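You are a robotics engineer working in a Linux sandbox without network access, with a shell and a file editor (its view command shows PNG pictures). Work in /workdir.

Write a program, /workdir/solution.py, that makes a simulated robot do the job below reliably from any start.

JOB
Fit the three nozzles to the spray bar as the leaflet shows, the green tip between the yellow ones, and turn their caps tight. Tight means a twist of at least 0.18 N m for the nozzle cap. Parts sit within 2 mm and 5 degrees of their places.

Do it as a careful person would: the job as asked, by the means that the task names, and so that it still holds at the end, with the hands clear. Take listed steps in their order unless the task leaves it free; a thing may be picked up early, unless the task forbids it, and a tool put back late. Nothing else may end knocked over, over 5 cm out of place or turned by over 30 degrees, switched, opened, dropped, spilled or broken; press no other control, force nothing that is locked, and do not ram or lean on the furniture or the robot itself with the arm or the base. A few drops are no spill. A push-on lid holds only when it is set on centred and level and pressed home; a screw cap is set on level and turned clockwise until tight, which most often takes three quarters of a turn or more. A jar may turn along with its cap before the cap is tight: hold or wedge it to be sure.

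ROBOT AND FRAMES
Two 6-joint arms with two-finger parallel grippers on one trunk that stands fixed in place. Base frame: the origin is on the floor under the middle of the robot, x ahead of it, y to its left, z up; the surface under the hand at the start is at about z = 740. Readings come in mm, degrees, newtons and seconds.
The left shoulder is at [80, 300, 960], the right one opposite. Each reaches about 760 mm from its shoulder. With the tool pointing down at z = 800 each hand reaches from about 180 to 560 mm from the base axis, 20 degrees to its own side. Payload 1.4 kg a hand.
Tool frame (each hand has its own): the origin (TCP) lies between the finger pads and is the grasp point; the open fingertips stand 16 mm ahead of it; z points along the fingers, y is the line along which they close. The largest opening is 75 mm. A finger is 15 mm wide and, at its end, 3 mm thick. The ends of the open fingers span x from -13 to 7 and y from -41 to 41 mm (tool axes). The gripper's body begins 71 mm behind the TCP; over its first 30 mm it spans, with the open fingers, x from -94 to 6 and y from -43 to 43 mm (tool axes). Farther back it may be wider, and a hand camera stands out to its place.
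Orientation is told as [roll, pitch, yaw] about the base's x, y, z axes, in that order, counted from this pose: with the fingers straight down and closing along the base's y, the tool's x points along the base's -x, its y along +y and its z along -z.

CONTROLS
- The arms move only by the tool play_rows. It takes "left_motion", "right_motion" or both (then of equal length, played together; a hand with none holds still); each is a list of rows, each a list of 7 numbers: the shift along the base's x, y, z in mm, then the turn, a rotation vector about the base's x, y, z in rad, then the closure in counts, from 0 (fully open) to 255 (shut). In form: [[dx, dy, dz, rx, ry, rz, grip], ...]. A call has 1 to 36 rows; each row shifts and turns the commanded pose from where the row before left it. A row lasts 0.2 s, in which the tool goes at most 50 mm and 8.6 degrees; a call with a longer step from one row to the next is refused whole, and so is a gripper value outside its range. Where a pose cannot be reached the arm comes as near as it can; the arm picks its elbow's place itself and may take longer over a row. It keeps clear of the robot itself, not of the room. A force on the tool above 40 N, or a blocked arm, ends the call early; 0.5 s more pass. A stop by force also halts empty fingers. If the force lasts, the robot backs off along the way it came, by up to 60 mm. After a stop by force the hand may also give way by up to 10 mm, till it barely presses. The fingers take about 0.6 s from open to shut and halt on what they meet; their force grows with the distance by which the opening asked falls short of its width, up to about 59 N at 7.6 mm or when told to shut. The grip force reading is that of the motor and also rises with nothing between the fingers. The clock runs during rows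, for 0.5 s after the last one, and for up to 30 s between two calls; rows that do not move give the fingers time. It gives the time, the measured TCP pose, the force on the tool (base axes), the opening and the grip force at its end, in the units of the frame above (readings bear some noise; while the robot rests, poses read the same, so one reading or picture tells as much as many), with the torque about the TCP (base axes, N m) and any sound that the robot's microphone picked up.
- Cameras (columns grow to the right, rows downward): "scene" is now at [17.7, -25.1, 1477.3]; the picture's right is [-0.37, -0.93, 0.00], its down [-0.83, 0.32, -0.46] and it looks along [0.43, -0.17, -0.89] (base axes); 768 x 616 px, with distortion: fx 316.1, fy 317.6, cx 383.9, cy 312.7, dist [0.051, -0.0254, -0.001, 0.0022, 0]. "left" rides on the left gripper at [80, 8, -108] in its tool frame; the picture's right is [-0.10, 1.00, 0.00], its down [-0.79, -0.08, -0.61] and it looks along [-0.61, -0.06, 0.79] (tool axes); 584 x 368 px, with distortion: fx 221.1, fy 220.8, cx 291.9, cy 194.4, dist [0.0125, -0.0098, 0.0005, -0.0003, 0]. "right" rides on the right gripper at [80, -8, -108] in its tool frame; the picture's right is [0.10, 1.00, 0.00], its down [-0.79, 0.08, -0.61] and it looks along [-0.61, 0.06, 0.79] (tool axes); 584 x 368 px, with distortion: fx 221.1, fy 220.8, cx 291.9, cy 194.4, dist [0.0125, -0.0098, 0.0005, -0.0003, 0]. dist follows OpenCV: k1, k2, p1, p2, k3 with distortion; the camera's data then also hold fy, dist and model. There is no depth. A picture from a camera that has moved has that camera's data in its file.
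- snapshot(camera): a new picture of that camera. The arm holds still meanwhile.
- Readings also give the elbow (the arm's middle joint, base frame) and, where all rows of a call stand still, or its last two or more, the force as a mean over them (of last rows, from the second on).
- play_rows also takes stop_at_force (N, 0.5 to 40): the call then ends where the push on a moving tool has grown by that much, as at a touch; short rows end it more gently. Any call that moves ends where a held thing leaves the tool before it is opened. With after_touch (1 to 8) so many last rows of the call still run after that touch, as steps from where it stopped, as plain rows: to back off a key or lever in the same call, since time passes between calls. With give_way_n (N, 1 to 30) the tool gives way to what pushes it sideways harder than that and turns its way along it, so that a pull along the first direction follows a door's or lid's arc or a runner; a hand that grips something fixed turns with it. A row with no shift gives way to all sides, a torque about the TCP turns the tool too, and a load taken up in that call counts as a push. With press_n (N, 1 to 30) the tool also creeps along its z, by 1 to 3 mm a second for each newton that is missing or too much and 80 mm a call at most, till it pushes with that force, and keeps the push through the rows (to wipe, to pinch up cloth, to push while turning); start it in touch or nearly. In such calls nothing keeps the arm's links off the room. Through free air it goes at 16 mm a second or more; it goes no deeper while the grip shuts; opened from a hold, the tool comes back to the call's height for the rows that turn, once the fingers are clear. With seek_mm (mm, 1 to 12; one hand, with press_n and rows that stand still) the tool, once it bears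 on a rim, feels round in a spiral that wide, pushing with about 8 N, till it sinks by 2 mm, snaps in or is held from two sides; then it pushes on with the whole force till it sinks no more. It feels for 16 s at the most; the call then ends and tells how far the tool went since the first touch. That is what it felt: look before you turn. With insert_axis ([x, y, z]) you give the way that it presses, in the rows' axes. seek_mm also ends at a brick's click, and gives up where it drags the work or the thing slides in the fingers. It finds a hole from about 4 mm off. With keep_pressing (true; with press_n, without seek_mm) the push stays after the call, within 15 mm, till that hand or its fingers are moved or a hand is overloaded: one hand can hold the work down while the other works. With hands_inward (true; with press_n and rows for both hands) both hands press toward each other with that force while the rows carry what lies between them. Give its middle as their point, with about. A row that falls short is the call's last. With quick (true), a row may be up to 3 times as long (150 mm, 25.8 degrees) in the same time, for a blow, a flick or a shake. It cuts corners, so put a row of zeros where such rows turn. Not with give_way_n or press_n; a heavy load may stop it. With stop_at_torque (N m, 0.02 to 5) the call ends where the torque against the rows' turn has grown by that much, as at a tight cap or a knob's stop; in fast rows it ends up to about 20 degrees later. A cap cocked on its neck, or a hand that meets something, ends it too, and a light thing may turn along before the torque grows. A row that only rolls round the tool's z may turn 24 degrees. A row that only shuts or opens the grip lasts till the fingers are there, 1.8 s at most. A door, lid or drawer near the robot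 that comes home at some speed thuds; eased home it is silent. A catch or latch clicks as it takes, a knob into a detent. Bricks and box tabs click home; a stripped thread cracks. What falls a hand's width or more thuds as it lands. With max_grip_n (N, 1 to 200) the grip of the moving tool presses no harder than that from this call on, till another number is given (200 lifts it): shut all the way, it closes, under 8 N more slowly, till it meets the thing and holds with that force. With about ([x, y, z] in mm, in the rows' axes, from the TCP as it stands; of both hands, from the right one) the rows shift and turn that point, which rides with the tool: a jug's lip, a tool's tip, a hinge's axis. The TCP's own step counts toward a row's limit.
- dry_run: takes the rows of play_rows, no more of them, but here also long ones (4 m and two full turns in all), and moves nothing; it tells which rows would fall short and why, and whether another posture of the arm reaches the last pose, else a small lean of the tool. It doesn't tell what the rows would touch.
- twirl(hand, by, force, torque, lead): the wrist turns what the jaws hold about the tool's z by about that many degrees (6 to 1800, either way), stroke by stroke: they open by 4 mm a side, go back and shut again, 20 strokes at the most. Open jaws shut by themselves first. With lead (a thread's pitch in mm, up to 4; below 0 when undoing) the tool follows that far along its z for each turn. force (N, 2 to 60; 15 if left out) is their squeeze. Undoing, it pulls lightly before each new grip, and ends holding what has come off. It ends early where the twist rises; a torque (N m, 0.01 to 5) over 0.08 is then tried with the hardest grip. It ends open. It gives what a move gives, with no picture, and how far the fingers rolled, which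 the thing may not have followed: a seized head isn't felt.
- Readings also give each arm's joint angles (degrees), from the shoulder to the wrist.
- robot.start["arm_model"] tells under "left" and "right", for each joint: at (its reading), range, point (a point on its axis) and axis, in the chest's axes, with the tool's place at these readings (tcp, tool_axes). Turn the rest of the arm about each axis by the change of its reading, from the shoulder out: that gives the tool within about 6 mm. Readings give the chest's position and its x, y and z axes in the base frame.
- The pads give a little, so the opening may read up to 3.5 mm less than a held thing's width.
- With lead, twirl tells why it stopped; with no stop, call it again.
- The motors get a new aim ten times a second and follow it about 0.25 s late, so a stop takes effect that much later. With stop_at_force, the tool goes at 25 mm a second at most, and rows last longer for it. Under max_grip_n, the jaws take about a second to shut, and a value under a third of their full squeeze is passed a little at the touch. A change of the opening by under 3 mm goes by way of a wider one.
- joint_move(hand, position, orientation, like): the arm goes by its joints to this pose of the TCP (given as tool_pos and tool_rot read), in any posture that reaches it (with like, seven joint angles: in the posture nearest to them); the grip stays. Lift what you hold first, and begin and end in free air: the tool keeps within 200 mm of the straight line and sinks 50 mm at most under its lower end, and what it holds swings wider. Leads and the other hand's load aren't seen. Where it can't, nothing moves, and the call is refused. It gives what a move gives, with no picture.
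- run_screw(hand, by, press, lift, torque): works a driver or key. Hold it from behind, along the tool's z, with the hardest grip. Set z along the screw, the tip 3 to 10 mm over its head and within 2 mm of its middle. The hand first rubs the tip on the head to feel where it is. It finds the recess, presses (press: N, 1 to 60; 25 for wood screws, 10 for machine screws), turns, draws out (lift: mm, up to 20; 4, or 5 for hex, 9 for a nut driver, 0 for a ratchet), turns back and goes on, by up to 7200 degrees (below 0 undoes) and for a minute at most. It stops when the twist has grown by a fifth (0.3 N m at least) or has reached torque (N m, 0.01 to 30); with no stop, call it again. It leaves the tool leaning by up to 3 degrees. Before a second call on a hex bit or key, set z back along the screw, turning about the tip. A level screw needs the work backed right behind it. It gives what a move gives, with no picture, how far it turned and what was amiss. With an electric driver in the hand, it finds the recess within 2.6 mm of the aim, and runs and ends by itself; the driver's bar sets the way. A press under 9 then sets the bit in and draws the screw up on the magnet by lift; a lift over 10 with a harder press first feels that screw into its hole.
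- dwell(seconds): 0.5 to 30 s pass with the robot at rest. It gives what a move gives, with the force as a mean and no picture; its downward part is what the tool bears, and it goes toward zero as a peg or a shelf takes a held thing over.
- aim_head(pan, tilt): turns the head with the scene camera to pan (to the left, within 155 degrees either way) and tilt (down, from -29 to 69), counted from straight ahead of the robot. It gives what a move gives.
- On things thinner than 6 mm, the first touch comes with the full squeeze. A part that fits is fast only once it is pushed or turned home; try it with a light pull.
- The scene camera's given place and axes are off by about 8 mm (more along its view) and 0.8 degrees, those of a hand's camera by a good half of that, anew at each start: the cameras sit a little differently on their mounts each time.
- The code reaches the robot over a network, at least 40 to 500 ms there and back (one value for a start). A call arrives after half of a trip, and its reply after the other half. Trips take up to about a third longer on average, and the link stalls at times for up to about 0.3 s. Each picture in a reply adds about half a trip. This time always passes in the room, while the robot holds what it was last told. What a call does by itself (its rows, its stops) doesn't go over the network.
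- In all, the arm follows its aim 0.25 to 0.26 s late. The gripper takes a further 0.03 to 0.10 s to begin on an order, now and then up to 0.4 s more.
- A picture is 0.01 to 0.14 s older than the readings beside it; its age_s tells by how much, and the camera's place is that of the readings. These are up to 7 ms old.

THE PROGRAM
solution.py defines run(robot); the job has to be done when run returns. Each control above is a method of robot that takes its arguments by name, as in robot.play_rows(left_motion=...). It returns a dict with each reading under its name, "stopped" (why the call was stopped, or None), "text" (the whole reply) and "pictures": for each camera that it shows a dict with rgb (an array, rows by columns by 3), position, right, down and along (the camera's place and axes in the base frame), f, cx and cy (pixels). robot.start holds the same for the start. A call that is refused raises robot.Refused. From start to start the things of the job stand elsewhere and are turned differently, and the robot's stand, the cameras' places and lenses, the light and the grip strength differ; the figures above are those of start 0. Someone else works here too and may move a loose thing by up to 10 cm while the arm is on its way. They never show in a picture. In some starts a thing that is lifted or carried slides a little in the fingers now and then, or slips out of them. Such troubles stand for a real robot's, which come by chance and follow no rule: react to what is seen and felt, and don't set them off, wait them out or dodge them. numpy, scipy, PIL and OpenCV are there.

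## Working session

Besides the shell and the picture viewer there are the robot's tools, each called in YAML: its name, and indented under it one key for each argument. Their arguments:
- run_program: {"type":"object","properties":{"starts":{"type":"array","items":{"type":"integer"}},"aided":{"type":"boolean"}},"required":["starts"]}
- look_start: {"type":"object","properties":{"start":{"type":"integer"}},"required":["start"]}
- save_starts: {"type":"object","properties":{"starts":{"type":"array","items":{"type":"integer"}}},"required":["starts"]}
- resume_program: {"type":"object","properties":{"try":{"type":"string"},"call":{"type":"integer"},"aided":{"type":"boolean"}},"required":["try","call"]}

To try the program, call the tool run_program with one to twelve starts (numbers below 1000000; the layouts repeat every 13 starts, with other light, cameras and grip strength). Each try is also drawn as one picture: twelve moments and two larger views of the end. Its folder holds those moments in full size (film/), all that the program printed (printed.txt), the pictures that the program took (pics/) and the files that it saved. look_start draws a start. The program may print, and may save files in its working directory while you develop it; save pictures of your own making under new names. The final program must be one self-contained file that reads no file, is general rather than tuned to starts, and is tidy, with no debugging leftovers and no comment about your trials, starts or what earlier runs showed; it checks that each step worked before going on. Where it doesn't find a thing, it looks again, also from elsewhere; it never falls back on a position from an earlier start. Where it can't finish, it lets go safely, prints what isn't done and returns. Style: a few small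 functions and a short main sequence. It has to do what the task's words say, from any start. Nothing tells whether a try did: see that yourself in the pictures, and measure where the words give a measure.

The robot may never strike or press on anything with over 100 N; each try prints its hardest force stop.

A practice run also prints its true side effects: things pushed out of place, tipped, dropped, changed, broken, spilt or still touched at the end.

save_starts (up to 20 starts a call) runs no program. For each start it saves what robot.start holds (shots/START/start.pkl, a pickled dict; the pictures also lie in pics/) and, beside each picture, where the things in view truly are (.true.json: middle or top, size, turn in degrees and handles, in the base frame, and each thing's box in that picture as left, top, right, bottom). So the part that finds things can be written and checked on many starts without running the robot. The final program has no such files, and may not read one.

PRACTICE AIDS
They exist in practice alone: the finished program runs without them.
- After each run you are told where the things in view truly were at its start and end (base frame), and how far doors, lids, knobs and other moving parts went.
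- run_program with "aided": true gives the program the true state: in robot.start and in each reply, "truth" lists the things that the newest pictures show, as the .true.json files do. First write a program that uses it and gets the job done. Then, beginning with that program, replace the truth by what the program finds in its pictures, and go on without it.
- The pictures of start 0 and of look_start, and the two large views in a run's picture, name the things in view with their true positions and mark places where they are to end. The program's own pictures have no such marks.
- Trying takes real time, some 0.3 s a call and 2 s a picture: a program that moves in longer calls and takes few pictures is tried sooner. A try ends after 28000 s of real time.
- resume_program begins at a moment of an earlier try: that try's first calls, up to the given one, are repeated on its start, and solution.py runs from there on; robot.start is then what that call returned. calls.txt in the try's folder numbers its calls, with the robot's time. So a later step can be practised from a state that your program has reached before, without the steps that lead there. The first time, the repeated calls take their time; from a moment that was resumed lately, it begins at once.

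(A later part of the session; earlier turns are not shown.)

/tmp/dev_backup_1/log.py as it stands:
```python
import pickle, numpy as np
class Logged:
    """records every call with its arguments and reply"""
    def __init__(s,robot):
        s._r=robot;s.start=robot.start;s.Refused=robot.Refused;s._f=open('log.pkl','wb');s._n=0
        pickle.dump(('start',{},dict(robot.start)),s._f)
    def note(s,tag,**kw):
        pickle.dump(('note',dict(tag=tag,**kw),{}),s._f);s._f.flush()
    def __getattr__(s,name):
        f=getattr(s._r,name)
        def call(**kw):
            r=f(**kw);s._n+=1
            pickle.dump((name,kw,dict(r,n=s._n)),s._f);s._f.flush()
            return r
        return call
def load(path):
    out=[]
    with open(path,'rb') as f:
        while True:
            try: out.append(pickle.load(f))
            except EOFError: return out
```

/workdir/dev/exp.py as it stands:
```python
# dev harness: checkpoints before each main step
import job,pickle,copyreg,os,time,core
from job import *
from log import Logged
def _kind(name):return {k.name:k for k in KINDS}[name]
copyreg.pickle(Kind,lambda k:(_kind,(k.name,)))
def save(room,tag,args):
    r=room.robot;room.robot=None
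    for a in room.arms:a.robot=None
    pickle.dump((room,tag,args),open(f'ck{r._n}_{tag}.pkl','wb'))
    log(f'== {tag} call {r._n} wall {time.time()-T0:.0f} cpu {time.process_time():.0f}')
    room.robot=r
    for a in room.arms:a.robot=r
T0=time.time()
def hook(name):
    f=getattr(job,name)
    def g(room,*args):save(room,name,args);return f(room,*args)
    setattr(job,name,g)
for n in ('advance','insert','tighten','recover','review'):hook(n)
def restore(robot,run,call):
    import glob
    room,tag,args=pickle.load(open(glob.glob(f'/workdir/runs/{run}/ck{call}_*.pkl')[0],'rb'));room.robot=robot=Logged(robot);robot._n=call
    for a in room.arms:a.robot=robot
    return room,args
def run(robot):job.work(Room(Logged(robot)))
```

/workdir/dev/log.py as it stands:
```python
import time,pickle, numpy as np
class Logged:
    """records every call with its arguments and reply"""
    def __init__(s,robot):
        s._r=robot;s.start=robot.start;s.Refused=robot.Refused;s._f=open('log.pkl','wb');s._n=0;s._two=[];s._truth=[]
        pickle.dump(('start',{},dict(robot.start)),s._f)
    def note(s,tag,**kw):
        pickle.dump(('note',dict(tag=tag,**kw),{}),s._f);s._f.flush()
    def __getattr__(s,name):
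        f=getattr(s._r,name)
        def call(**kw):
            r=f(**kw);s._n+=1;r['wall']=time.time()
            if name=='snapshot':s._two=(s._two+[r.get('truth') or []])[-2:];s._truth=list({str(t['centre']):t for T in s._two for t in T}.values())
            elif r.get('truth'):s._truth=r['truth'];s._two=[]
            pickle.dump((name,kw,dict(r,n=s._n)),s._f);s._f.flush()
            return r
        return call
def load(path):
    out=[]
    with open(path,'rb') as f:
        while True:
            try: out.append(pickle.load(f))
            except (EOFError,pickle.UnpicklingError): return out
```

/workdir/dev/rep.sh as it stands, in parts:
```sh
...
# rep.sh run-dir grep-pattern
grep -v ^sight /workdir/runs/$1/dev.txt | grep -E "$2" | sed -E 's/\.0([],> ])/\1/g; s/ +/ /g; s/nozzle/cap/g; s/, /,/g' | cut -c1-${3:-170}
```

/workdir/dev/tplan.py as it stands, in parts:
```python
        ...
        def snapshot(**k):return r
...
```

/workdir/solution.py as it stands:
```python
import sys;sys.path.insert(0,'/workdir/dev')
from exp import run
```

```bash
cd /workdir; grep -v "^sight\|  bar\|cover" runs/021_start65/dev.txt | grep -B22 -A130 "does not reach" | sed -E 's/\.0([],> ])/\1/g; s/ +/ /g; s/, /,/g' | cut -c1-150
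```

```text
inspect green tip 0.88 [555.64 229.97 757.55] [0.05 0.03 1. ] <green [564,234,757] t0 y-117>
plan green tip [555.64 229.97 757.55] -> 1 3.31 left -7.5 55 True
 seen 0.83 [555.44 233.23 758.5 ]
 pick 15 [ -0.22 3.81 -26.92] [0. 0. 0.] 53.07
 seen 0.61 [556.38 232.95 757.56]
 pick 0 [ 1.3 0.93 -15.5 ] [-0.34 -0.78 -0.33] 25.6
 seen 0.55 [557.9 232.76 757.58]
 pick 0 [-0.15 -1.02 -1.63] [ 1.04 -0.19 0.9 ] 10.47
 seen 0.43 [559.1 232.72 757.96]
 pick 0 [1.96 0.18 2.9 ] [ 0.47 -0.16 -0.98] 7.34
 seen 0.56 [559.68 232.4 757.3 ]
 pick 0 [ 1.64 -0.39 -1.12] [-0.24 0.03 -0.64] 11.12
 width 11 [ 8.2 -0.68 12.02] <green [564,234,758] t0 y-117>
== insert call 250 wall 556 cpu 49
stations 2.33 -45 [ 535.15 -287.95 878.64]
 tip 
 load 0.76 84 [-2.27 7.31 31.99] [-1.63 2.03] moved [-2.98 3.04 -0.74] <green [538,-193,866] t1 y-154> <blue s [540,-200,806] t0 y136>
 miss [-0.67 -0.79 -1.45] <green [537,-202,838] t1 y-154> <blue s [540,-200,806] t0 y136>
 load 0.75 79 [-2.97 -1.74 4.51] [-0.3 -0.01] moved [-0.03 0.15 -0.15] <green [537,-202,838] t1 y-154> <blue s [540,-200,806] t0 y136>
 miss [ 0.34 -0.5 0.22] <green [540,-201,841] t1 y-154> <blue s [540,-200,806] t0 y136>
 down [0.94 0.08 6.31] <green [541,-201,833] t1 y-154> <blue s [540,-200,806] t0 y136>
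 load 0.72 72 [-1.18 1.73 8.16] [-0.39 2.64] moved [ 0.11 -0.33 0.54] <green [538,-198,842] t2 y-154> <blue s [540,-200,806] t0 y136> <green [539,-198
TROUBLE the left arm does not reach
 set down 0.82 [470. 400. 751.] 50 5 [4.54 0.48 0.07]
 stands <green [479,400,749] t0 y-95>
== review call 279 wall 611 cpu 52
 seat fit 0 0 [ 0. 0. -4.] [ 0. -0.]
review green tip 1 1 <blue s [540,-200,806] t0 y136>
== advance call 288 wall 629 cpu 54
inspect green tip 0.94 [471.19 397.36 749.05] [0.03 0.01 1. ] <green [479,400,749] t0 y-95>
plan green tip [471.19 397.36 749.05] -> 1 4.39 left 22.5 25 False
 seen 0.87 [467.86 398.11 752.51]
 pick 15 [ 0.23 4.02 -26.38] [0. 0. 0.] 58.81
 seen 0.84 [466.73 397.87 752.9 ]
 pick 0 [ -0.84 2.93 -15.12] [ 0.58 -1.95 0.39] 32.95
 seen 0.7 [466.66 397.97 751.27]
 pick 0 [-0.75 -0.88 -1.91] [ 0.8 -1.05 0.59] 18.06
 seen 0.78 [466.93 397.99 751.28]
 pick 0 [-0.04 -0.76 0.07] [ 0.82 -0.51 0.55] 16.19
 width 11.2 [ 2.29 -0.14 12.36] <green [478,401,750] t1 y-96>
 set down 0.8 [ 425. -100. 751.] 25 5 [ 3.73 -2.69 3.04]
 stands <green [440,-103,749] t0 y-165>
== advance call 316 wall 685 cpu 63
inspect green tip 0.84 [ 431.59 -103.19 751.83] [-0. 0.01 1. ] <green [440,-103,749] t0 y-165>
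plan green tip [ 431.59 -103.19 751.83] -> 1 1.39 right 15 40 True
 seen 0.8 [ 428.96 -103.85 753.66]
 pick 15 [ -2.51 0.53 -29.94] [0. 0. 0.] 63.97
 seen 0.84 [ 429.32 -103.72 752.16]
 pick 0 [ -0.3 0.36 -15.24] [ 0.55 -0.11 -0.95] 32.72
 seen 0.78 [ 428.88 -104.04 752.02]
 pick 0 [ 0.69 -0.39 -0.13] [-0.38 -0.19 -0.96] 17.49
 width 11.2 [ 6.06 -0.83 12.36] <green [441,-101,750] t0 y-165>
== insert call 336 wall 722 cpu 67
stations 1.79 7.5 [ 514.04 -118.63 889. ]
 tip 
 load 0.88 64 [ 3.95 1.82 31.19] [-1.66 0.65] moved [ 4.52 0.59 -0.76] <green [544,-198,864] t0 y-173> <blue s [540,-200,806] t0 y136>
 miss [ 0.28 -0.17 -0.17] <green [540,-202,840] t2 y-172> <blue s [540,-200,806] t0 y136>
 load 0.86 64 [-0.02 -1.94 6.06] [-0.41 0.02] moved [-0.2 0.05 -0.45] <green [540,-202,840] t2 y-172> <blue s [540,-200,806] t0 y136>
 miss [ 0.06 -0.04 -0.3 ] <green [540,-200,840] t2 y-173> <blue s [540,-200,806] t0 y136>
 down [1.33 0.32 7.23] <green [541,-200,833] t1 y-172> <blue s [540,-200,806] t0 y136>
 load 0.82 60 [-1.61 -0.21 13.97] [-1.09 -0.48] moved [0.24 0.02 0.65] <green [538,-200,847] t2 y-172> <blue s [540,-200,806] t0 y136> <green [539,-20
 miss [ 0.25 -1.28 -0.24] <green [540,-202,841] t3 y-173> <blue s [540,-200,806] t0 y136>
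 load 0.9 68 [ 0.49 -1.6 6.57] [-0.44 -0.36] moved [ 0.21 0.23 -1.14] <green [540,-202,841] t3 y-173> <blue s [540,-200,806] t0 y136>
 miss [ 0.38 0.63 -0.31] <green [540,-200,841] t3 y-173> <blue s [540,-200,806] t0 y136>
 down [1.02 0.49 2.87] <green [541,-200,830] t2 y-173> <blue s [540,-200,806] t0 y136>
 seat fit 0.58 48 [ 0.29 0.06 -5.55] [0.28 0.19]
 seated <green [540,-200,829] t0 y-173> <blue s [540,-200,806] t0 y136>
== advance call 366 wall 782 cpu 69
inspect yellow tip 0.84 [486.54 2.89 750.19] [0.01 0.01 1. ] <yellow [492,7,749] t0 y126>
plan yellow tip [486.54 2.89 750.19] -> 2 1.26 right 37.5 40 True
 seen 0.83 [486.56 1.55 749.77]
 pick 15 [ 17.03 4.71 -27.5 ] [0. 0. 0.] 33.8
 seen 0.81 [487.12 -0.03 750.28]
 pick 0 [ 7.36 1.13 -12.21] [-1.95 -0.83 -0.99] 15.03
 seen 0.82 [488.35 -0.62 750.79]
 pick 0 [-3.17 -0.38 -0.08] [-1.12 -0.37 -0.91] 8.83
 seen 0.87 [488.23 -0.23 751.03]
 pick 0 [ 0.61 0.72 -0.06] [-1.14 -0.71 -1.5 ] 8.47
 width 0 [ 4.23 -1.06 14.4 ] 
TROUBLE the fingers missed the yellow tip
== advance call 396 wall 854 cpu 77
inspect yellow tip 0.82 [519.72 28.31 750.77] [0.02 0. 1. ] <yellow [526,31,749] t0 y66>
plan yellow tip [519.72 28.31 750.77] -> 2 inf
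TROUBLE no hand can get at the yellow tip
== advance call 407 wall 884 cpu 83
inspect yellow tip 0.88 [520.58 28.23 749.55] [ 0.02 -0. 1. ] <yellow [526,31,749] t0 y66>
plan yellow tip [520.58 28.23 749.55] -> 2 inf
TROUBLE no hand can get at the yellow tip
== advance call 418 wall 914 cpu 89
inspect yellow tip 0.89 [520.84 27.89 750.79] [ 0.03 -0.03 1. ] <yellow [526,31,749] t0 y66>
plan yellow tip [520.84 27.89 750.79] -> 2 inf
TROUBLE no hand can get at the yellow tip
== advance call 429 wall 944 cpu 94
inspect yellow tip 0.91 [521.33 27.7 750.56] [0.04 0. 1. ] <yellow [526,31,749] t0 y66>
plan yellow tip [521.33 27.7 750.56] -> 2 inf
TROUBLE no hand can get at the yellow tip
== advance call 440 wall 970 cpu 99
TROUBLE the yellow tip is no longer where it was
== review call 522 wall 1123 cpu 107
 seat fit 0 0 [-0. 0. -4.] [ 0. -0.]
review yellow tip 2 1 <blue s [539,-310,806] t0 y113>
== advance call 531 wall 1139 cpu 109
TROUBLE the yellow tip is no longer where it was
== review call 617 wall 1300 cpu 116
 seat fit 0 0 [-0. 0. -4.] [ 0. -0.]
review yellow tip 2 1 <blue s [539,-310,806] t0 y113>
== advance call 626 wall 1317 cpu 118
inspect yellow tip 0.89 [521.51 29.42 752.52] [-0.04 0.02 1. ] <yellow [526,31,749] t0 y66>
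plan yellow tip [521.51 29.42 752.52] -> 2 inf
TROUBLE no hand can get at the yellow tip
== advance call 662 wall 1393 cpu 126
TROUBLE the yellow tip is no longer where it was
== review call 748 wall 1554 cpu 135
 seat fit 0 0 [-0. 0. -4.] [ 0. -0.]
review yellow tip 2 1 <blue s [539,-310,806] t0 y113>
== advance call 757 wall 1569 cpu 137
inspect yellow tip 0.91 [521.57 29.1 753.87] [-0.03 0.04 1. ] <yellow [526,31,749] t0 y66>
plan yellow tip [521.57 29.1 753.87] -> 2 inf
TROUBLE no hand can get at the yellow tip
== advance call 793 wall 1641 cpu 146
TROUBLE the yellow tip is no longer where it was
== review call 879 wall 1784 cpu 157
 seat fit 0 0 [-0. 0. -4.] [ 0. -0.]
review yellow tip 2 1 <blue s [539,-310,806] t0 y113>
== advance call 888 wall 1799 cpu 159
TROUBLE the yellow tip is no longer where it was
== review call 974 wall 1938 cpu 167
 seat fit 0 0 [-0. 0. -4.] [ 0. -0.]
review yellow tip 2 1 <blue s [539,-310,806] t0 y113>
== advance call 983 wall 1953 cpu 169
inspect yellow tip 0.9 [517.23 26.39 753.18] [0.01 0.03 1. ] <yellow [526,31,749] t0 y66>
plan yellow tip [517.23 26.39 753.18] -> 2 6.55 right 0 55 True
 seen 0.88 [516.36 26.63 751.45]
 pick 15 [ 18.33 3.63 -31.13] [0. 0. 0.] 37.8
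 seen 0.81 [517.22 26.23 750.47]
 pick 0 [ 15.29 -2.47 -14.48] [-2. -0.03 -1.31] 13.04
 seen 0.74 [517.47 25.77 750.3 ]
 pick 0 [ 2.44 1.63 -1.59] [-1.41 -0.98 -0.73] 3.77
 seen 0.68 [517.3 25.48 750.13]
 pick 0 [ 0.89 0.58 -0.82] [-2.8 -1.69 -0.17] 2.84
 width 11 [ 5.28 1.17 12.13] <yellow [526,29,750] t0 y67>
== insert call 1031 wall 2041 cpu 180
stations 1.96 15 [ 531.13 -198.7 889. ]
 tip 
 load 0.95 67 [ 4.42 1.2 29.23] [-2.61 -0.81] moved [4.2 1.11 0.09] <blue s [539,-310,806] t0 y113> <yellow [544,-309,863] t1 y83>
 miss [-0.47 0.06 0.21] <blue s [539,-310,806] t0 y113> <yellow [540,-312,841] t2 y84>
 load 0.96 64 [-0.35 -1.45 8.02] [-0.36 -0.16] moved [-0.23 -0.07 -0.14] <blue s [539,-310,806] t0 y113> <yellow [539,-312,841] t2 y84>
 miss [ 0.14 -1.23 0.41] <blue s [539,-310,806] t0 y113> <yellow [540,-311,841] t2 y84>
 miss [-0.16 -0.36 -0.1 ] <blue s [539,-310,806] t0 y113> <yellow [540,-311,840] t2 y84>
 down [0.91 0.13 3.53] <blue s [539,-310,806] t0 y113> <yellow [541,-310,829] t1 y84>
 seat fit 0.79 71.9 [ 1.35 0.55 -3.25] [0.58 1.23]
 seated <blue s [539,-310,806] t0 y113> <yellow [540,-310,829] t0 y84>
== advance call 1052 wall 2079 cpu 181
```

```bash
cd /workdir; for s in 59 61 76; do echo "--- $s"; grep -v "^sight\|  bar\|cover" runs/021_start$s/dev.txt | grep -B28 -A25 "does not go in" | grep "^plan\|width\|^stations\|load\|down \|TROUBLE\|seated" | sed -E 's/<blue s [^>]*>//; s/\.0([],> ])/\1/g; s/ +/ /g; s/, /,/g' | cut -c1-150; done; grep -h "   tip [0-9]" runs/021_*/dev.txt | sort | head -3
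```

```text
--- 59
 width 11.2 [ 3.89 0.56 11.54] <yellow [536,340,758] t1 y-108>
stations 1.74 -22.5 [564.91 -48.97 890.1 ]
 load 0.85 64 [-1.52 4.25 28.08] [-1.34 1.42] moved [-2.36 0.9 -0.29] <yellow [539,64,861] t0 y-138> 
 load 0.75 52 [-0.51 -2.06 7.41] [-0.43 0.42] moved [ 0.07 0.04 -0.09] <yellow [539,58,840] t1 y-138> 
 down [ 1.24 -0.19 7.62] <yellow [541,59,833] t1 y-138> 
 load 0.55 41 [-3.24 1.89 11.66] [-1.84 2.41] moved [-0.72 0.17 0.4 ] <yellow [538,61,844] t2 y-138> <yellow [538,61,845] t2 y-138>
 load 0.55 39 [ 0.56 -1.33 7.32] [-0.55 0.58] moved [ 0.37 -0.19 -0.38] <yellow [541,58,840] t4 y-138> 
 down [ 6.14 -2.18 9.86] <yellow [547,57,835] t3 y-138> 
 load 0.54 39 [ 1.36 0.17 13.25] [-1.57 1.45] moved [-0.27 0.14 0.58] <yellow [542,59,846] t4 y-138> 
 load 0.56 37 [ 1.86 -0.82 8.24] [-0.54 0.42] moved [-0.06 0.01 -0.07] <yellow [543,58,841] t6 y-138> 
 down [ 0.13 -0.07 8.67] <yellow [541,59,833] t6 y-138> 
 load 0.49 34 [-3.33 1.84 6.98] [-0.31 -0.08] moved [ 0.12 -0.07 -0.26] <yellow [538,61,840] t7 y-138> 
 load 0.56 37 [-1.07 -0.87 7.08] [-0.48 0.67] moved [-0.23 0.13 0.13] <yellow [540,58,840] t6 y-138> 
 down [0.66 0.44 8.59] <yellow [542,60,834] t6 y-138> 
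TROUBLE the yellow tip does not go in
 set down 0.81 [470. 200. 751.] 35 5 [ 2.46 -2.59 -0.45]
plan yellow tip [520.59 296.72 759.35] -> 0 1.48 left 0 45 True
 width 11.1 [ 4.12 0.13 11.64] <yellow [520,293,758] t0 y-108>
stations 1.79 -30 [550.3 -50.73 890.1 ]
 load 0.84 63 [-1.45 3.49 32.71] [-1.87 1.88] moved [-1.88 0.9 -0.58] <yellow [538,63,866] t1 y-137>
 load 0.77 56 [-0.58 -1.82 7.83] [-0.12 0.4 ] moved [0.06 0.19 0.09] <yellow [539,58,841] t2 y-138>
 down [0.47 0.13 4.08] <yellow [541,60,830] t1 y-138>
--- 61
 width 11 [ 6.06 0.01 10.93] <yellow [504,293,758] t1 y-118>
stations 1.67 -37.5 [ 596.49 -180.16 881.12]
 load 0.87 84 [-2.38 2.94 31.15] [-1.26 0.21] moved [-1.83 1.35 -1.32] <yellow [538,-108,865] t1 y-155>
 load 0.82 80 [-1.75 -2.58 10.06] [-0.65 0.11] moved [ 0.7 -0.59 -0.23] <yellow [538,-113,844] t1 y-155>
 down [ 0.24 -1.1 6.78] <yellow [541,-111,833] t1 y-155>
 load 0.77 75 [-2.12 1.95 6.57] [-0.82 -0.81] moved [0.08 0.18 0.11] <yellow [538,-109,840] t1 y-155>
 load 0.81 79 [ 0.48 -1.27 8.52] [-0.53 0.07] moved [ 0.12 -0.28 0.01] <yellow [541,-111,842] t2 y-155>
 down [ 0.18 -0.61 6.26] <yellow [541,-110,832] t2 y-155>
 load 0.7 70 [-1.62 1.35 5.02] [0.31 0.3 ] moved [-0.1 0.02 -0.14] <yellow [539,-109,838] t2 y-155> <yellow [539,-109,839] t2 y-155>
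 load 0.83 78 [-0.29 -1.37 10.66] [-0.49 0.2 ] moved [0.08 0.06 0.2 ] <yellow [540,-112,844] t2 y-155>
 down [ 0.47 -1.07 6.98] <yellow [540,-111,833] t1 y-155>
 load 0.75 69 [-1.17 0.78 7.72] [-0.34 0.26] moved [ 0.26 -0.31 0.12] <yellow [539,-109,841] t3 y-155> <yellow [539,-110,841] t3 y-155>
 load 0.81 74 [-0.73 -0.73 6.59] [-0.5 0.15] moved [-0.13 -0.06 -0.16] <yellow [539,-111,840] t3 y-155>
 down [ 0.31 -1.44 7.4 ] <yellow [541,-111,833] t3 y-155>
TROUBLE the yellow tip does not go in
 set down 0.81 [470. 400. 751.] 45 5 [ 1.69 -3.16 -2.06]
 set down 0.81 [470. 400. 751.] 45 9 [ 5.6 -2.06 -2.7 ]
plan yellow tip [473.01 395.63 749.45] -> 2 1.51 left 22.5 50 True
 width 11.3 [ 6.66 -0.07 10.95] <yellow [464,400,750] t1 y-105>
stations 1.86 -37.5 [ 534.68 -228.7 891.48]
 load 0.81 81 [ 0.61 1.41 29.91] [0.5 0.27] moved [ 1.64 -1.47 -1.12] <yellow [541,-109,864] t1 y-164>
 load 0.76 74 [-2.14 -2.13 9.32] [-0.55 0.15] moved [0.27 0.07 0.3 ] <yellow [538,-112,843] t1 y-164>
--- 76
 width 11 [ 3.56 -1.13 12.54] <yellow [533,425,758] t0 y-105>
stations 1.72 -7.5 [587.34 122.65 896.99]
 load 0.96 71 [-3.35 1.67 25.09] [-0.37 1.29] moved [-3.01 0.47 -0.32] <yellow [537,211,859] t1 y-127> 
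 load 0.92 65 [-0.09 -3. 6.28] [-0.83 0.23] moved [ 0.16 -0.13 -0.19] <yellow [540,207,840] t0 y-128> 
 down [0.86 0.94 6.89] <yellow [541,210,833] t0 y-128> 
 load 0.93 70 [-3.8 1.73 12.35] [ 1.14 -2.81] moved [-0.54 0.21 0.13] <yellow [537,211,846] t1 y-128> 
 load 0.93 74 [1.02 0.43 7.81] [-0.4 0.28] moved [-0.08 0.06 -0.38] <yellow [542,210,842] t3 y-128> 
 down [1.05 0.77 6.2 ] <yellow [542,210,834] t4 y-128> 
 load 0.88 72 [-3.6 1.12 11.75] [ 1.69 -0.63] moved [-0.05 0.07 0.11] <yellow [537,211,846] t3 y-128> 
 load 0.82 67 [ 0.86 -0.47 6.75] [-0.35 0.05] moved [ 0.24 -0.3 -0.44] <yellow [541,210,841] t5 y-128> 
 down [0.07 0.17 5.84] <yellow [541,210,833] t5 y-128> 
 load 0.8 67 [-3.64 0.8 11.75] [ 0.25 -1.35] moved [-0.36 0.29 0.18] <yellow [537,211,846] t5 y-128> 
 load 0.74 63 [0.42 2.35 7.35] [-0.07 0.17] moved [-0.01 -0.14 -0.32] <yellow [541,213,842] t6 y-128> 
 down [-0.1 0.04 5.83] <yellow [541,210,833] t7 y-128> 
TROUBLE the yellow tip does not go in
 set down 0.9 [425. 100. 751.] 45 5 [ 3.4 2.21 -0.57]
plan yellow tip [490.5 374.01 758.64] -> 0 1.51 left 22.5 35 True
 width 11 [ 4.65 0.01 12.58] <yellow [505,358,758] t0 y-81>
stations 1.88 -22.5 [559.04 112.41 896.99]
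 load 0.88 61 [ 0.07 4.25 31.3 ] [ 0.23 -0.12] moved [ 0.27 0.1 -0.19] <yellow [540,214,865] t1 y-125>
 load 0.87 61 [-1.56 -2.16 5.11] [-0.63 0.08] moved [-0.5 0.26 -0.24] <yellow [538,207,839] t0 y-126>
   tip 0.37
   tip 0.38
   tip 0.38
```

```bash
cd /workdir/dev; cat > t12.py <<'E'
import glob,re,collections,numpy as np
num=lambda s:[float(v) for v in re.findall(r'-?\d+\.?\d*',s)]
T=collections.defaultdict(list);D=collections.defaultdict(list);N=collections.defaultdict(collections.Counter)
for f in sorted(glob.glob('../runs/02*/dev.txt')+glob.glob('../runs/019*/dev.txt')):
    kind=None
    for l in open(f):
        if l.startswith('plan'):kind=l.split()[1][:3];tag={'blu':'blue s','yel':'yellow','gre':'green ','cap':'nozzle'}[kind];kind='tip' if kind in('yel','gre') else kind
        if l.startswith('stations'):loads=[];downs=0;side=float(l.split()[2])
        m=re.findall(r'<'+(tag if kind else 'x')+r' \[([^\]]*)\] t(\d+)',l)
        if not m:continue
        c=np.array(num(m[-1][0]));t=int(m[-1][1]);off=np.array([c[0]-540,(c[1]+5)%10-5])
        if l.startswith('   load'):
            v=num(l.split('<')[0]);loads.append((t,v[5:7],v[2:4],off))
            if len(loads)==2:T[kind].append((loads[0][0],t,*loads[0][1],*(off-v[2:4])))
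        if l.startswith('   down'):
            v=num(l.split('<')[0]);downs+=1;D[kind].append((v[2]<5.8,downs,*v[:2],*off,t))
for k in T:
    a=np.array(T[k]);print(k,len(a),'tilt before',a[:,0].mean().round(2),np.percentile(a[:,0],[90,100]),'after',a[:,1].mean().round(2),np.percentile(a[:,1],[90,100]),'est',a[:,2:4].mean(0).round(2),a[:,2:4].std(0).round(2),'true-measured',a[:,4:].mean(0).round(2),a[:,4:].std(0).round(2))
    d=np.array(D[k])
    for n in (1,2,3,4):
        e=d[d[:,1]==n]
        if len(e):print('   try',n,len(e),'ok',e[:,0].mean().round(2),'fail: miss',e[e[:,0]==0,2:4].mean(0).round(2),'true',e[e[:,0]==0,4:].mean(0).round(2),'| all miss',e[:,2:4].mean(0).round(2),e[:,2:4].std(0).round(2))
E
python3 t12.py 2>/dev/null; python3 moved.py ../runs/020_* ../runs/021_*
```

```text
blu 106 tilt before 1.68 [3. 5.] after 2.34 [4. 5.] est [-1.1   0.31] [1.32 1.12] true-measured [-0.13 -0.07] [0.89 0.82]
   try 1 106 ok 0.9 fail: miss [ 1.1  -0.29] true [ 1.64 -0.36  2.64] | all miss [ 0.61 -0.06] [0.67 0.58]
   try 2 11 ok 1.0 fail: miss [nan nan] true [nan nan nan] | all miss [0.16 0.03] [0.4  0.41]
tip 112 tilt before 0.99 [2. 8.] after 1.41 [2. 7.] est [-0.55  0.12] [1.15 1.23] true-measured [-0.07 -0.04] [0.51 1.01]
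   try 1 110 ok 0.75 fail: miss [ 1.02 -0.13] true [ 1.25 -0.32  1.25] | all miss [ 0.62 -0.1 ] [0.56 0.51]
   try 2 26 ok 0.62 fail: miss [ 1.2  -0.31] true [ 1.8 -0.6  2.2] | all miss [ 0.86 -0.26] [1.18 0.68]
   try 3 9 ok 0.22 fail: miss [ 0.44 -0.03] true [ 1.14 -0.29  3.14] | all miss [ 0.41 -0.18] [0.41 0.68]
   try 4 7 ok 0.14 fail: miss [ 0.77 -0.44] true [ 1.83 -0.5   5.  ] | all miss [ 0.69 -0.34] [0.89 1.01]
cap 99 tilt before 1.31 [2. 3.] after 1.01 [2. 3.] est [0.21 0.52] [0.65 0.85] true-measured [-0.15 -0.13] [0.36 0.39]
   try 1 99 ok 0.92 fail: miss [2.15 0.46] true [2.5  0.5  1.25] | all miss [0.29 0.09] [0.72 0.41]
   try 2 8 ok 1.0 fail: miss [nan nan] true [nan nan nan] | all miss [ 0.21 -0.02] [0.45 0.28]
020_start53 226:yellow [[461,157,747],[492,136,749]]>[454,97,749] t0
020_start54 
020_start55 68:blue s [[686,26,753]]>[634,49,747] t84
020_start56 63:blue s [[512,285,753]]>[485,373,753] t0
020_start57 
020_start60 
020_start62 63:blue s [[437,244,753]]>[459,157,753] t0
020_start63 
020_start64 
020_start69 
020_start73 
020_start75 
21_start112 
021_start58 
021_start59 
021_start61 
021_start65 400:yellow [[492,7,749]]>[526,31,749] t0
021_start66 
021_start67 460:nozzle [[384,-278,748]]>[389,-347,748] t0
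021_start68 
021_start76 
021_start82 
021_start86 
021_start99 
```

```bash
cd /workdir/dev; cat > t13.py <<'E'
# calls at which a held tip rests on the rim
import sys,numpy as np
from log import load
for d in sys.argv[1:]:
    L=load(f'../runs/{d}/log.pkl');out=[]
    P=[(k,r) for n,k,r in L if n=='play_rows']
    for (k,r),(k2,r2) in zip(P,P[1:]):
        s='left' if 'left_motion' in k else 'right';m=np.array(k[s+'_motion']);m2=np.array(k2.get(s+'_motion',[[0]*7]))
        if m[:,2].sum()<-37 and m[0,6]==255 and len(m)>8 and r[s+'_tool_pos'][2]<860 and m2[:,2].sum()>15 and m2[0,6]==255 and abs(r[s+'_tool_pos'][0]-540)<25 and r[s+'_tool_pos'][2]>820:
            out.append((r['n'],s[0],round(r[s+'_width']),np.round(r[s+'_contact_force']).tolist()))
    print(d,out)
E
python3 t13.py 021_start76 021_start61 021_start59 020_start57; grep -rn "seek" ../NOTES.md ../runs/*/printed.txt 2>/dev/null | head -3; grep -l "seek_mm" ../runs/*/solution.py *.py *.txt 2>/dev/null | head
```

```text
021_start76 [(210, 'l', 11, [-5.0, 0.0, 3.0]), (223, 'l', 11, [-4.0, 0.0, 6.0]), (234, 'l', 11, [-2.0, -0.0, 5.0]), (247, 'l', 11, [-2.0, -0.0, 5.0]), (453, 'l', 11, [-2.0, -0.0, 5.0])]
021_start61 [(258, 'l', 11, [1.0, -3.0, 6.0]), (312, 'l', 11, [-1.0, -0.0, 4.0]), (323, 'l', 11, [-1.0, -0.0, 3.0]), (338, 'l', 11, [-8.0, 7.0, 5.0]), (349, 'l', 11, [-1.0, 0.0, 6.0]), (451, 'r', 33, [2.0, 0.0, 4.0])]
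021_start59 [(87, 'r', 16, [-5.0, -4.0, 6.0]), (225, 'l', 11, [1.0, -1.0, 6.0]), (242, 'l', 11, [2.0, -2.0, 4.0]), (253, 'l', 11, [-1.0, -0.0, 8.0]), (264, 'l', 11, [-6.0, 2.0, 7.0]), (367, 'l', 11, [-3.0, 1.0, 6.0]), (412, 'r', 11, [-2.0, -1.0, 5.0])]
020_start57 [(223, 'l', 11, [-1.0, -1.0, 7.0]), (234, 'l', 11, [-6.0, 2.0, 3.0]), (245, 'l', 11, [-4.0, 1.0, 5.0]), (256, 'l', 11, [-2.0, 1.0, 4.0]), (530, 'r', 33, [-1.0, -1.0, 5.0])]
../runs/014_start23/solution.py
```

```bash
cd /workdir; cat runs/014_start23/solution.py; cat runs/014_start23/printed.txt | cut -c1-400 | head -30; cp solution.py dev/wrapper.txt; cat > solution.py <<'E'
import numpy as np
def show(robot,r,tag):
    t=robot.snapshot(camera="left")["truth"]
    print(tag,r["left_tool_pos"],r["left_contact_force"],[(x["centre"],x["tilt"]) for x in t if "tip" in x["name"] and x["centre"][2]>800],r["time_s"])
def run(robot):
    show(robot,robot.start,"before")
    r=robot.play_rows(left_motion=[[0,0,0,0,0,0,255]]*2,press_n=3,seek_mm=3,insert_axis=[0,0,-1])
    print([l for l in r["text"].split("\n") if not l.startswith(("left_","right_","chest","head"))],r["stopped"])
    show(robot,r,"after")
    r=robot.play_rows(left_motion=[[0,0,0,0,0,0,255]]*2)
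    show(robot,r,"still")
    r=robot.play_rows(left_motion=[[0,0,0,0,0,0,140]]*3)
    show(robot,r,"open")
E
```

```text
import sys;sys.path.insert(0,'/workdir/dev')
from exp import *
def run(robot):
    robot,room=restore(robot,'cap');L,R=room.arms
    S=room.socket(0)[:3,3];T0=L.tool
    def cap():return [t[1:] for t in truth(robot,S,'left') if 'cap' in t[0] or 'tip' in t[0]]
    log(cap())
    for mode in ('seek','plain'):
      for off in ((0,0),(3,0),(0,3),(-3,0),(0,-3)):
        L.slide(shifted(T0,np.r_[off,22]),40);L.slide(shifted(T0,np.r_[off,0]),40)
        log(mode,off,'at',gap(L.tool,T0)[:3],cap())
        if mode=='seek':L.play([L.command]*2,press_n=8,seek_mm=5,insert_axis=[0,0,-1]);L.command=L.reading
        else:L.slide(shifted(T0,np.r_[off,-14]),20)
        r=L.reply
        log('    ->',gap(L.tool,T0)[:3],r['left_contact_force'],r['time_s'],r['stopped'],[l for l in r['text'].split('\n') if not l.startswith(('left','right','time_s','chest','head'))],cap())
        L.slide(shifted(L.tool,22*Z),40)
```

resume_program:
  try: "021_start76"
  call: 210
  aided: true

```text
start 76: the program ran to its end; ended at 414 s after 7 calls; force stops 0; side effects: none; picture: runs/022_start76/film.png
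truly, at the start (base frame, mm): blue strainer middle [501.0, 44.0, 753.0], turned -38.0 degrees; yellow nozzle tip middle [534.0, 424.0, 757.0], turned -105.0 degrees; blue strainer middle [436.0, 89.0, 753.0], turned 71.0 degrees; green nozzle tip middle [544.0, 529.0, 747.0], turned -6.0 degrees; blue strainer middle [607.0, 161.0, 753.0], turned 46.0 degrees; yellow nozzle tip middle [505.0, 358.0, 757.0], turned -81.0 degrees; nozzle cap middle [481.0, -109.0, 748.0], turned -104.0 degrees; nozzle cap middle [497.0, -249.0, 748.0], turned -119.0 degrees; nozzle cap middle [629.0, -211.0, 748.0], turned 176.0 degrees; nozzle parts holder middle [565.0, 416.0, 749.0], turned -105.0 degrees
truly, at the end (base frame, mm): yellow nozzle tip middle [541.0, 210.0, 829.0], turned -129.0 degrees; blue strainer middle [540.0, 100.0, 806.0], turned 83.0 degrees; green nozzle tip middle [544.0, 529.0, 747.0], turned -6.0 degrees; yellow nozzle tip middle [505.0, 358.0, 757.0], turned -81.0 degrees; nozzle cap middle [481.0, -109.0, 748.0], turned -104.0 degrees; spray bar leaflet middle [772.0, 82.0, 873.0], turned -85.0 degrees; nozzle parts holder middle [564.0, 416.0, 749.0], turned -105.0 degrees
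before [537.5, 208.9, 854.9] [-5.9, 0.1, 4.0] [([541.0, 210.0, 833.0], 0)] 392.1
['time_s: 409.8', "left joints allow a turn about the tool's z of: [120.0, -120.0]", 'the left tool went since the first touch: [-1.2, 0.5, -3.6]'] None
after [535.8, 210.5, 851.4] [-4.8, -1.6, 3.4] [([540.0, 210.0, 830.0], 2)] 409.8
still [535.8, 210.5, 851.4] [-3.8, -1.7, 4.2] [([540.0, 210.0, 830.0], 2)] 411.4
open [535.3, 214.8, 847.7] [-0.8, -1.1, 2.5] [([541.0, 210.0, 829.0], 0)] 413.5
```

resume_program:
  try: "021_start59"
  call: 225
  aided: true

```text
start 59: the program ran to its end; ended at 414 s after 7 calls; force stops 0; side effects: none; picture: runs/023_start59/film.png
truly, at the start (base frame, mm): blue strainer middle [383.0, 17.0, 753.0], turned 43.0 degrees; yellow nozzle tip middle [535.0, 341.0, 757.0], turned -108.0 degrees; blue strainer middle [311.0, 232.0, 753.0], turned 171.0 degrees; green nozzle tip middle [340.0, 363.0, 749.0], turned -122.0 degrees; blue strainer middle [480.0, -111.0, 753.0], turned -86.0 degrees; yellow nozzle tip middle [520.0, 294.0, 757.0], turned -108.0 degrees; nozzle cap middle [471.0, -285.0, 748.0], turned -101.0 degrees; nozzle cap middle [558.0, -468.0, 748.0], turned -99.0 degrees; nozzle cap middle [436.0, -378.0, 748.0], turned -116.0 degrees; nozzle parts holder middle [566.0, 331.0, 749.0], turned -108.0 degrees
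truly, at the end (base frame, mm): blue strainer middle [540.0, -50.0, 806.0], turned 48.0 degrees; yellow nozzle tip middle [540.0, 59.0, 829.0], turned -138.0 degrees; green nozzle tip middle [340.0, 363.0, 749.0], turned -122.0 degrees; yellow nozzle tip middle [520.0, 293.0, 757.0], turned -108.0 degrees; nozzle cap middle [471.0, -285.0, 748.0], turned -101.0 degrees; nozzle cap middle [558.0, -468.0, 748.0], turned -99.0 degrees; nozzle cap middle [436.0, -378.0, 748.0], turned -116.0 degrees; spray bar leaflet middle [745.0, -68.0, 873.0], turned -89.0 degrees; nozzle parts holder middle [566.0, 331.0, 749.0], turned -108.0 degrees
before [541.9, 60.9, 845.1] [-0.6, -1.0, 6.3] [([541.0, 59.0, 833.0], 1)] 401.4
['time_s: 410.9', "left joints allow a turn about the tool's z of: [120.0, -120.0]", 'the left tool went since the first touch: [0.3, 0.4, -3.4]', 'stopped in row 2 (left hand): it sank and bears again, or is held from two sides; the commanded pose is now the measured one'] stopped in row 2 (left hand): it sank and bears again, or is held from two sides; the commanded pose is now the measured one
after [541.9, 60.9, 842.2] [0.1, -0.7, 1.3] [([541.0, 60.0, 830.0], 2)] 410.9
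still [542.0, 60.8, 842.3] [-1.2, 0.0, 1.1] [([541.0, 60.0, 830.0], 2)] 412.3
open [542.2, 61.0, 842.3] [0.8, -0.8, 0.1] [([540.0, 59.0, 829.0], 0)] 414.1
```

resume_program:
  try: "020_start57"
  call: 234
  aided: true

```text
start 57: the program ran to its end; ended at 374 s after 7 calls; force stops 0; side effects: none; picture: runs/024_start57/film.png
truly, at the start (base frame, mm): blue strainer middle [507.0, 160.0, 759.0], turned -177.0 degrees; yellow nozzle tip middle [362.0, 246.0, 757.0], turned -87.0 degrees; blue strainer middle [400.0, 111.0, 753.0], turned 164.0 degrees; green nozzle tip middle [363.0, 444.0, 749.0], turned 89.0 degrees; blue strainer middle [506.0, 47.0, 753.0], turned -171.0 degrees; yellow nozzle tip middle [349.0, 186.0, 759.0], turned 60.0 degrees; nozzle cap middle [377.0, -248.0, 748.0], turned -15.0 degrees; nozzle cap middle [385.0, -381.0, 748.0], turned 27.0 degrees; nozzle cap middle [452.0, -195.0, 748.0], turned 18.0 degrees; nozzle parts holder middle [394.0, 248.0, 749.0], turned -87.0 degrees; spray bar leaflet middle [715.0, -102.0, 873.0], turned -84.0 degrees
truly, at the end (base frame, mm): yellow nozzle tip middle [540.0, 110.0, 829.0], turned -103.0 degrees; blue strainer middle [541.0, 0.0, 806.0], turned 153.0 degrees; green nozzle tip middle [363.0, 444.0, 749.0], turned 89.0 degrees; yellow nozzle tip middle [348.0, 187.0, 759.0], turned 60.0 degrees; nozzle cap middle [377.0, -248.0, 748.0], turned -15.0 degrees; nozzle cap middle [385.0, -381.0, 748.0], turned 27.0 degrees; nozzle cap middle [452.0, -195.0, 748.0], turned 18.0 degrees; spray bar leaflet middle [715.0, -102.0, 873.0], turned -84.0 degrees; nozzle parts holder middle [394.0, 248.0, 749.0], turned -87.0 degrees
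before [542.3, 112.0, 846.1] [-6.4, 1.4, 4.5] [([541.0, 109.0, 833.0], 3)] 354.7
['time_s: 371.7', "left joints allow a turn about the tool's z of: [110.0, -120.0]", 'the left tool went since the first touch: [-2.0, 1.1, -4.0]'] None
after [540.1, 113.2, 841.5] [0.5, -2.6, 4.3] [([540.0, 110.0, 830.0], 3)] 371.7
still [540.1, 113.2, 841.5] [0.9, -1.3, 4.3] [([540.0, 110.0, 830.0], 3)] 372.8
open [531.5, 117.3, 833.7] [-0.3, 0.4, 2.6] [([540.0, 110.0, 829.0], 0)] 374.3
```

resume_program:
  try: "021_start61"
  call: 312
  aided: true

```text
start 61: the program ran to its end; ended at 524 s after 7 calls; force stops 0; side effects: none; picture: runs/025_start61/film.png
truly, at the start (base frame, mm): blue strainer middle [471.0, 191.0, 753.0], turned -128.0 degrees; yellow nozzle tip middle [527.0, 338.0, 757.0], turned -118.0 degrees; blue strainer middle [492.0, 74.0, 753.0], turned -143.0 degrees; green nozzle tip middle [450.0, 455.0, 749.0], turned -125.0 degrees; blue strainer middle [433.0, 225.0, 753.0], turned -175.0 degrees; yellow nozzle tip middle [504.0, 293.0, 757.0], turned -118.0 degrees; nozzle cap middle [362.0, -269.0, 748.0], turned -112.0 degrees; nozzle cap middle [560.0, -416.0, 748.0], turned 70.0 degrees; nozzle cap middle [496.0, -239.0, 748.0], turned 177.0 degrees; nozzle parts holder middle [555.0, 323.0, 749.0], turned -118.0 degrees
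truly, at the end (base frame, mm): green nozzle tip middle [540.0, 0.0, 829.0], turned -177.0 degrees; yellow nozzle tip middle [540.0, -110.0, 829.0], turned -156.0 degrees; nozzle cap middle [362.0, -269.0, 748.0], turned -112.0 degrees; nozzle cap middle [560.0, -416.0, 748.0], turned 70.0 degrees; nozzle cap middle [496.0, -239.0, 748.0], turned 177.0 degrees; spray bar leaflet middle [773.0, -76.0, 873.0], turned -96.0 degrees; nozzle parts holder middle [555.0, 323.0, 749.0], turned -117.0 degrees; dust mask middle [810.0, -540.0, 772.0], turned -60.0 degrees
before [543.4, -108.6, 842.7] [-0.3, -0.6, 4.9] [([540.0, 110.0, 829.0], 0), ([540.0, 0.0, 829.0], 0), ([541.0, -111.0, 833.0], 1)] 504.4
['time_s: 521.4', "left joints allow a turn about the tool's z of: [120.0, -110.0]", 'the left tool went since the first touch: [-0.6, 1.0, -3.7]'] None
after [540.8, -110.1, 837.9] [2.6, -1.4, 5.8] [([540.0, 110.0, 829.0], 0), ([540.0, 0.0, 829.0], 0), ([540.0, -110.0, 829.0], 1)] 521.4
still [540.8, -110.0, 837.8] [1.6, -1.7, 5.3] [([540.0, 110.0, 829.0], 0), ([540.0, 0.0, 829.0], 0), ([540.0, -110.0, 829.0], 1)] 522.6
open [534.8, -105.0, 827.0] [-0.5, -0.4, 2.6] [([540.0, 110.0, 829.0], 0), ([540.0, 0.0, 829.0], 0), ([540.0, -110.0, 829.0], 0)] 524.1
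```

```bash
cd /workdir; cat > solution.py <<'E'
import numpy as np
def show(robot,r,tag):
    t=robot.snapshot(camera="left")["truth"]
    print(tag,r["left_tool_pos"],r["left_contact_force"],[(x["centre"],x["tilt"]) for x in t if "tip" in x["name"] and x["centre"][2]>800][-1:],r["time_s"])
def run(robot):
    show(robot,robot.start,"before")
    r=robot.play_rows(left_motion=[[0,0,0,0,0,0,255]]*2,press_n=2,seek_mm=2,insert_axis=[0,0,-1])
    print([l for l in r["text"].split("\n") if "touch" in l],r["stopped"])
    show(robot,r,"after")
    r=robot.joint_move(hand="left",position=list(r["left_tool_pos"]),orientation=list(r["left_tool_rot"]),like=r["left_joint angles"])
    show(robot,r,"reset")
    r=robot.play_rows(left_motion=[[0,0,0,0,0,0,140]]*3)
    show(robot,r,"open")
E
```

```text
(no output)
```

resume_program:
  try: "020_start57"
  call: 234
  aided: true

```text
start 57: the program ran to its end; ended at 370 s after 7 calls; force stops 0; side effects: none; picture: runs/026_start57/film.png
truly, at the start (base frame, mm): blue strainer middle [507.0, 160.0, 759.0], turned -177.0 degrees; yellow nozzle tip middle [362.0, 246.0, 757.0], turned -87.0 degrees; blue strainer middle [400.0, 111.0, 753.0], turned 164.0 degrees; green nozzle tip middle [363.0, 444.0, 749.0], turned 89.0 degrees; blue strainer middle [506.0, 47.0, 753.0], turned -171.0 degrees; yellow nozzle tip middle [349.0, 186.0, 759.0], turned 60.0 degrees; nozzle cap middle [377.0, -248.0, 748.0], turned -15.0 degrees; nozzle cap middle [385.0, -381.0, 748.0], turned 27.0 degrees; nozzle cap middle [452.0, -195.0, 748.0], turned 18.0 degrees; nozzle parts holder middle [394.0, 248.0, 749.0], turned -87.0 degrees; spray bar leaflet middle [715.0, -102.0, 873.0], turned -84.0 degrees
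truly, at the end (base frame, mm): yellow nozzle tip middle [540.0, 109.0, 829.0], turned -105.0 degrees; blue strainer middle [541.0, 0.0, 806.0], turned 153.0 degrees; yellow nozzle tip middle [348.0, 187.0, 759.0], turned 60.0 degrees; nozzle cap middle [377.0, -248.0, 748.0], turned -15.0 degrees; nozzle cap middle [385.0, -381.0, 748.0], turned 27.0 degrees; nozzle cap middle [452.0, -195.0, 748.0], turned 18.0 degrees; spray bar leaflet middle [715.0, -102.0, 873.0], turned -84.0 degrees; nozzle parts holder middle [394.0, 248.0, 749.0], turned -87.0 degrees
before [542.3, 112.0, 846.1] [-6.4, 1.4, 4.5] [([541.0, 109.0, 833.0], 3)] 354.7
['the left tool went since the first touch: [-0.2, 1.8, -3.6]'] stopped in row 2 (left hand): it sank and bears again, or is held from two sides; the commanded pose is now the measured one
after [542.3, 113.4, 842.8] [-0.7, -1.2, 0.5] [([541.0, 110.0, 830.0], 5)] 367.8
reset [541.8, 112.7, 842.9] [-0.2, -0.8, 0.4] [([541.0, 110.0, 830.0], 5)] 368.7
open [541.8, 112.9, 842.9] [0.3, -1.0, 0.0] [([540.0, 109.0, 829.0], 0)] 370.2
```

resume_program:
  try: "021_start61"
  call: 312
  aided: true

```text
start 61: the program ran to its end; ended at 524 s after 7 calls; force stops 0; side effects: none; picture: runs/027_start61/film.png
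truly, at the start (base frame, mm): blue strainer middle [471.0, 191.0, 753.0], turned -128.0 degrees; yellow nozzle tip middle [527.0, 338.0, 757.0], turned -118.0 degrees; blue strainer middle [492.0, 74.0, 753.0], turned -143.0 degrees; green nozzle tip middle [450.0, 455.0, 749.0], turned -125.0 degrees; blue strainer middle [433.0, 225.0, 753.0], turned -175.0 degrees; yellow nozzle tip middle [504.0, 293.0, 757.0], turned -118.0 degrees; nozzle cap middle [362.0, -269.0, 748.0], turned -112.0 degrees; nozzle cap middle [560.0, -416.0, 748.0], turned 70.0 degrees; nozzle cap middle [496.0, -239.0, 748.0], turned 177.0 degrees; nozzle parts holder middle [555.0, 323.0, 749.0], turned -118.0 degrees
truly, at the end (base frame, mm): green nozzle tip middle [540.0, 0.0, 829.0], turned -177.0 degrees; yellow nozzle tip middle [540.0, -110.0, 829.0], turned -158.0 degrees; nozzle cap middle [362.0, -269.0, 748.0], turned -112.0 degrees; nozzle cap middle [560.0, -416.0, 748.0], turned 70.0 degrees; nozzle cap middle [496.0, -239.0, 748.0], turned 177.0 degrees; spray bar leaflet middle [773.0, -76.0, 873.0], turned -96.0 degrees; nozzle parts holder middle [555.0, 323.0, 749.0], turned -117.0 degrees; dust mask middle [810.0, -540.0, 772.0], turned -60.0 degrees
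before [543.4, -108.6, 842.7] [-0.3, -0.6, 4.9] [([541.0, -111.0, 833.0], 1)] 504.4
['the left tool went since the first touch: [0.1, 2.2, -3.3]'] None
after [545.0, -105.3, 838.1] [-3.5, 0.0, 5.1] [([541.0, -110.0, 830.0], 3)] 521.4
reset [544.0, -107.0, 839.5] [1.0, -0.6, 1.8] [([541.0, -110.0, 830.0], 3)] 522.4
open [544.0, -106.9, 839.3] [-1.2, 1.9, 0.3] [([540.0, -110.0, 829.0], 0)] 524.0
```

```bash
cd /workdir; ls; ls dev; wc -l dev/core.py dev/arms.py dev/room.py dev/job.py; cat dev/wrapper.txt; cat dev/ed.py
```

```text
dev
m0.png
m1.png
m2.png
pics
runs
shots
solution.py
start0
z.png
M0.pkl
__pycache__
an1.py
an10.py
an11.py
an2.py
an3.py
an4.py
an5.py
an6.py
an7.py
an8.py
an9.py
arms.py
arms_v1.txt
arms_v2.txt
arms_v3.txt
band.py
barmodel.py
barviews.pkl
base.py
build.py
capang.py
ck_cap.pkl
ck_cap2.pkl
core.py
core_v1.txt
core_v2.txt
core_v3.txt
crops.py
data.py
dev.txt
dims.py
dims2.py
drift.py
e.py
ed.py
events.py
exp.py
geo.py
job.py
job_v1.txt
job_v2.txt
job_v3.txt
kin.py
log.py
mont.py
moved.py
parts.py
partviews.pkl
pics.py
quiet.txt
rep.sh
replay.py
room.py
room_v1.txt
room_v2.txt
room_v3.txt
sag1.py
sag2.py
sag3.py
seatstat.py
shares.py
show.py
t1.py
t10.py
t11.py
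t12.py
t13.py
t2.py
t3.py
t4.py
t5.py
t6.py
t7.py
t8.py
t9.py
tips.pkl
tips.py
tmap.py
tmap2.py
tplan.py
track.py
vis.py
wrapper.txt
  443 dev/core.py
  242 dev/arms.py
  344 dev/room.py
  615 dev/job.py
 1644 total
import sys;sys.path.insert(0,'/workdir/dev')
from exp import run
def sub(f,a,b,n=1):
    f='/workdir/dev/'+f;s=open(f).read();assert s.count(a)==n,(f,a,s.count(a));open(f,'w').write(s.replace(a,b))
def cut(f,a,b,new):
    f='/workdir/dev/'+f;s=open(f).read();assert s.count(a)==1,(a,s.count(a));i=s.index(a);j=s.index(b,i+1) if b else len(s);open(f,'w').write(s[:i]+new+s[j:])
```

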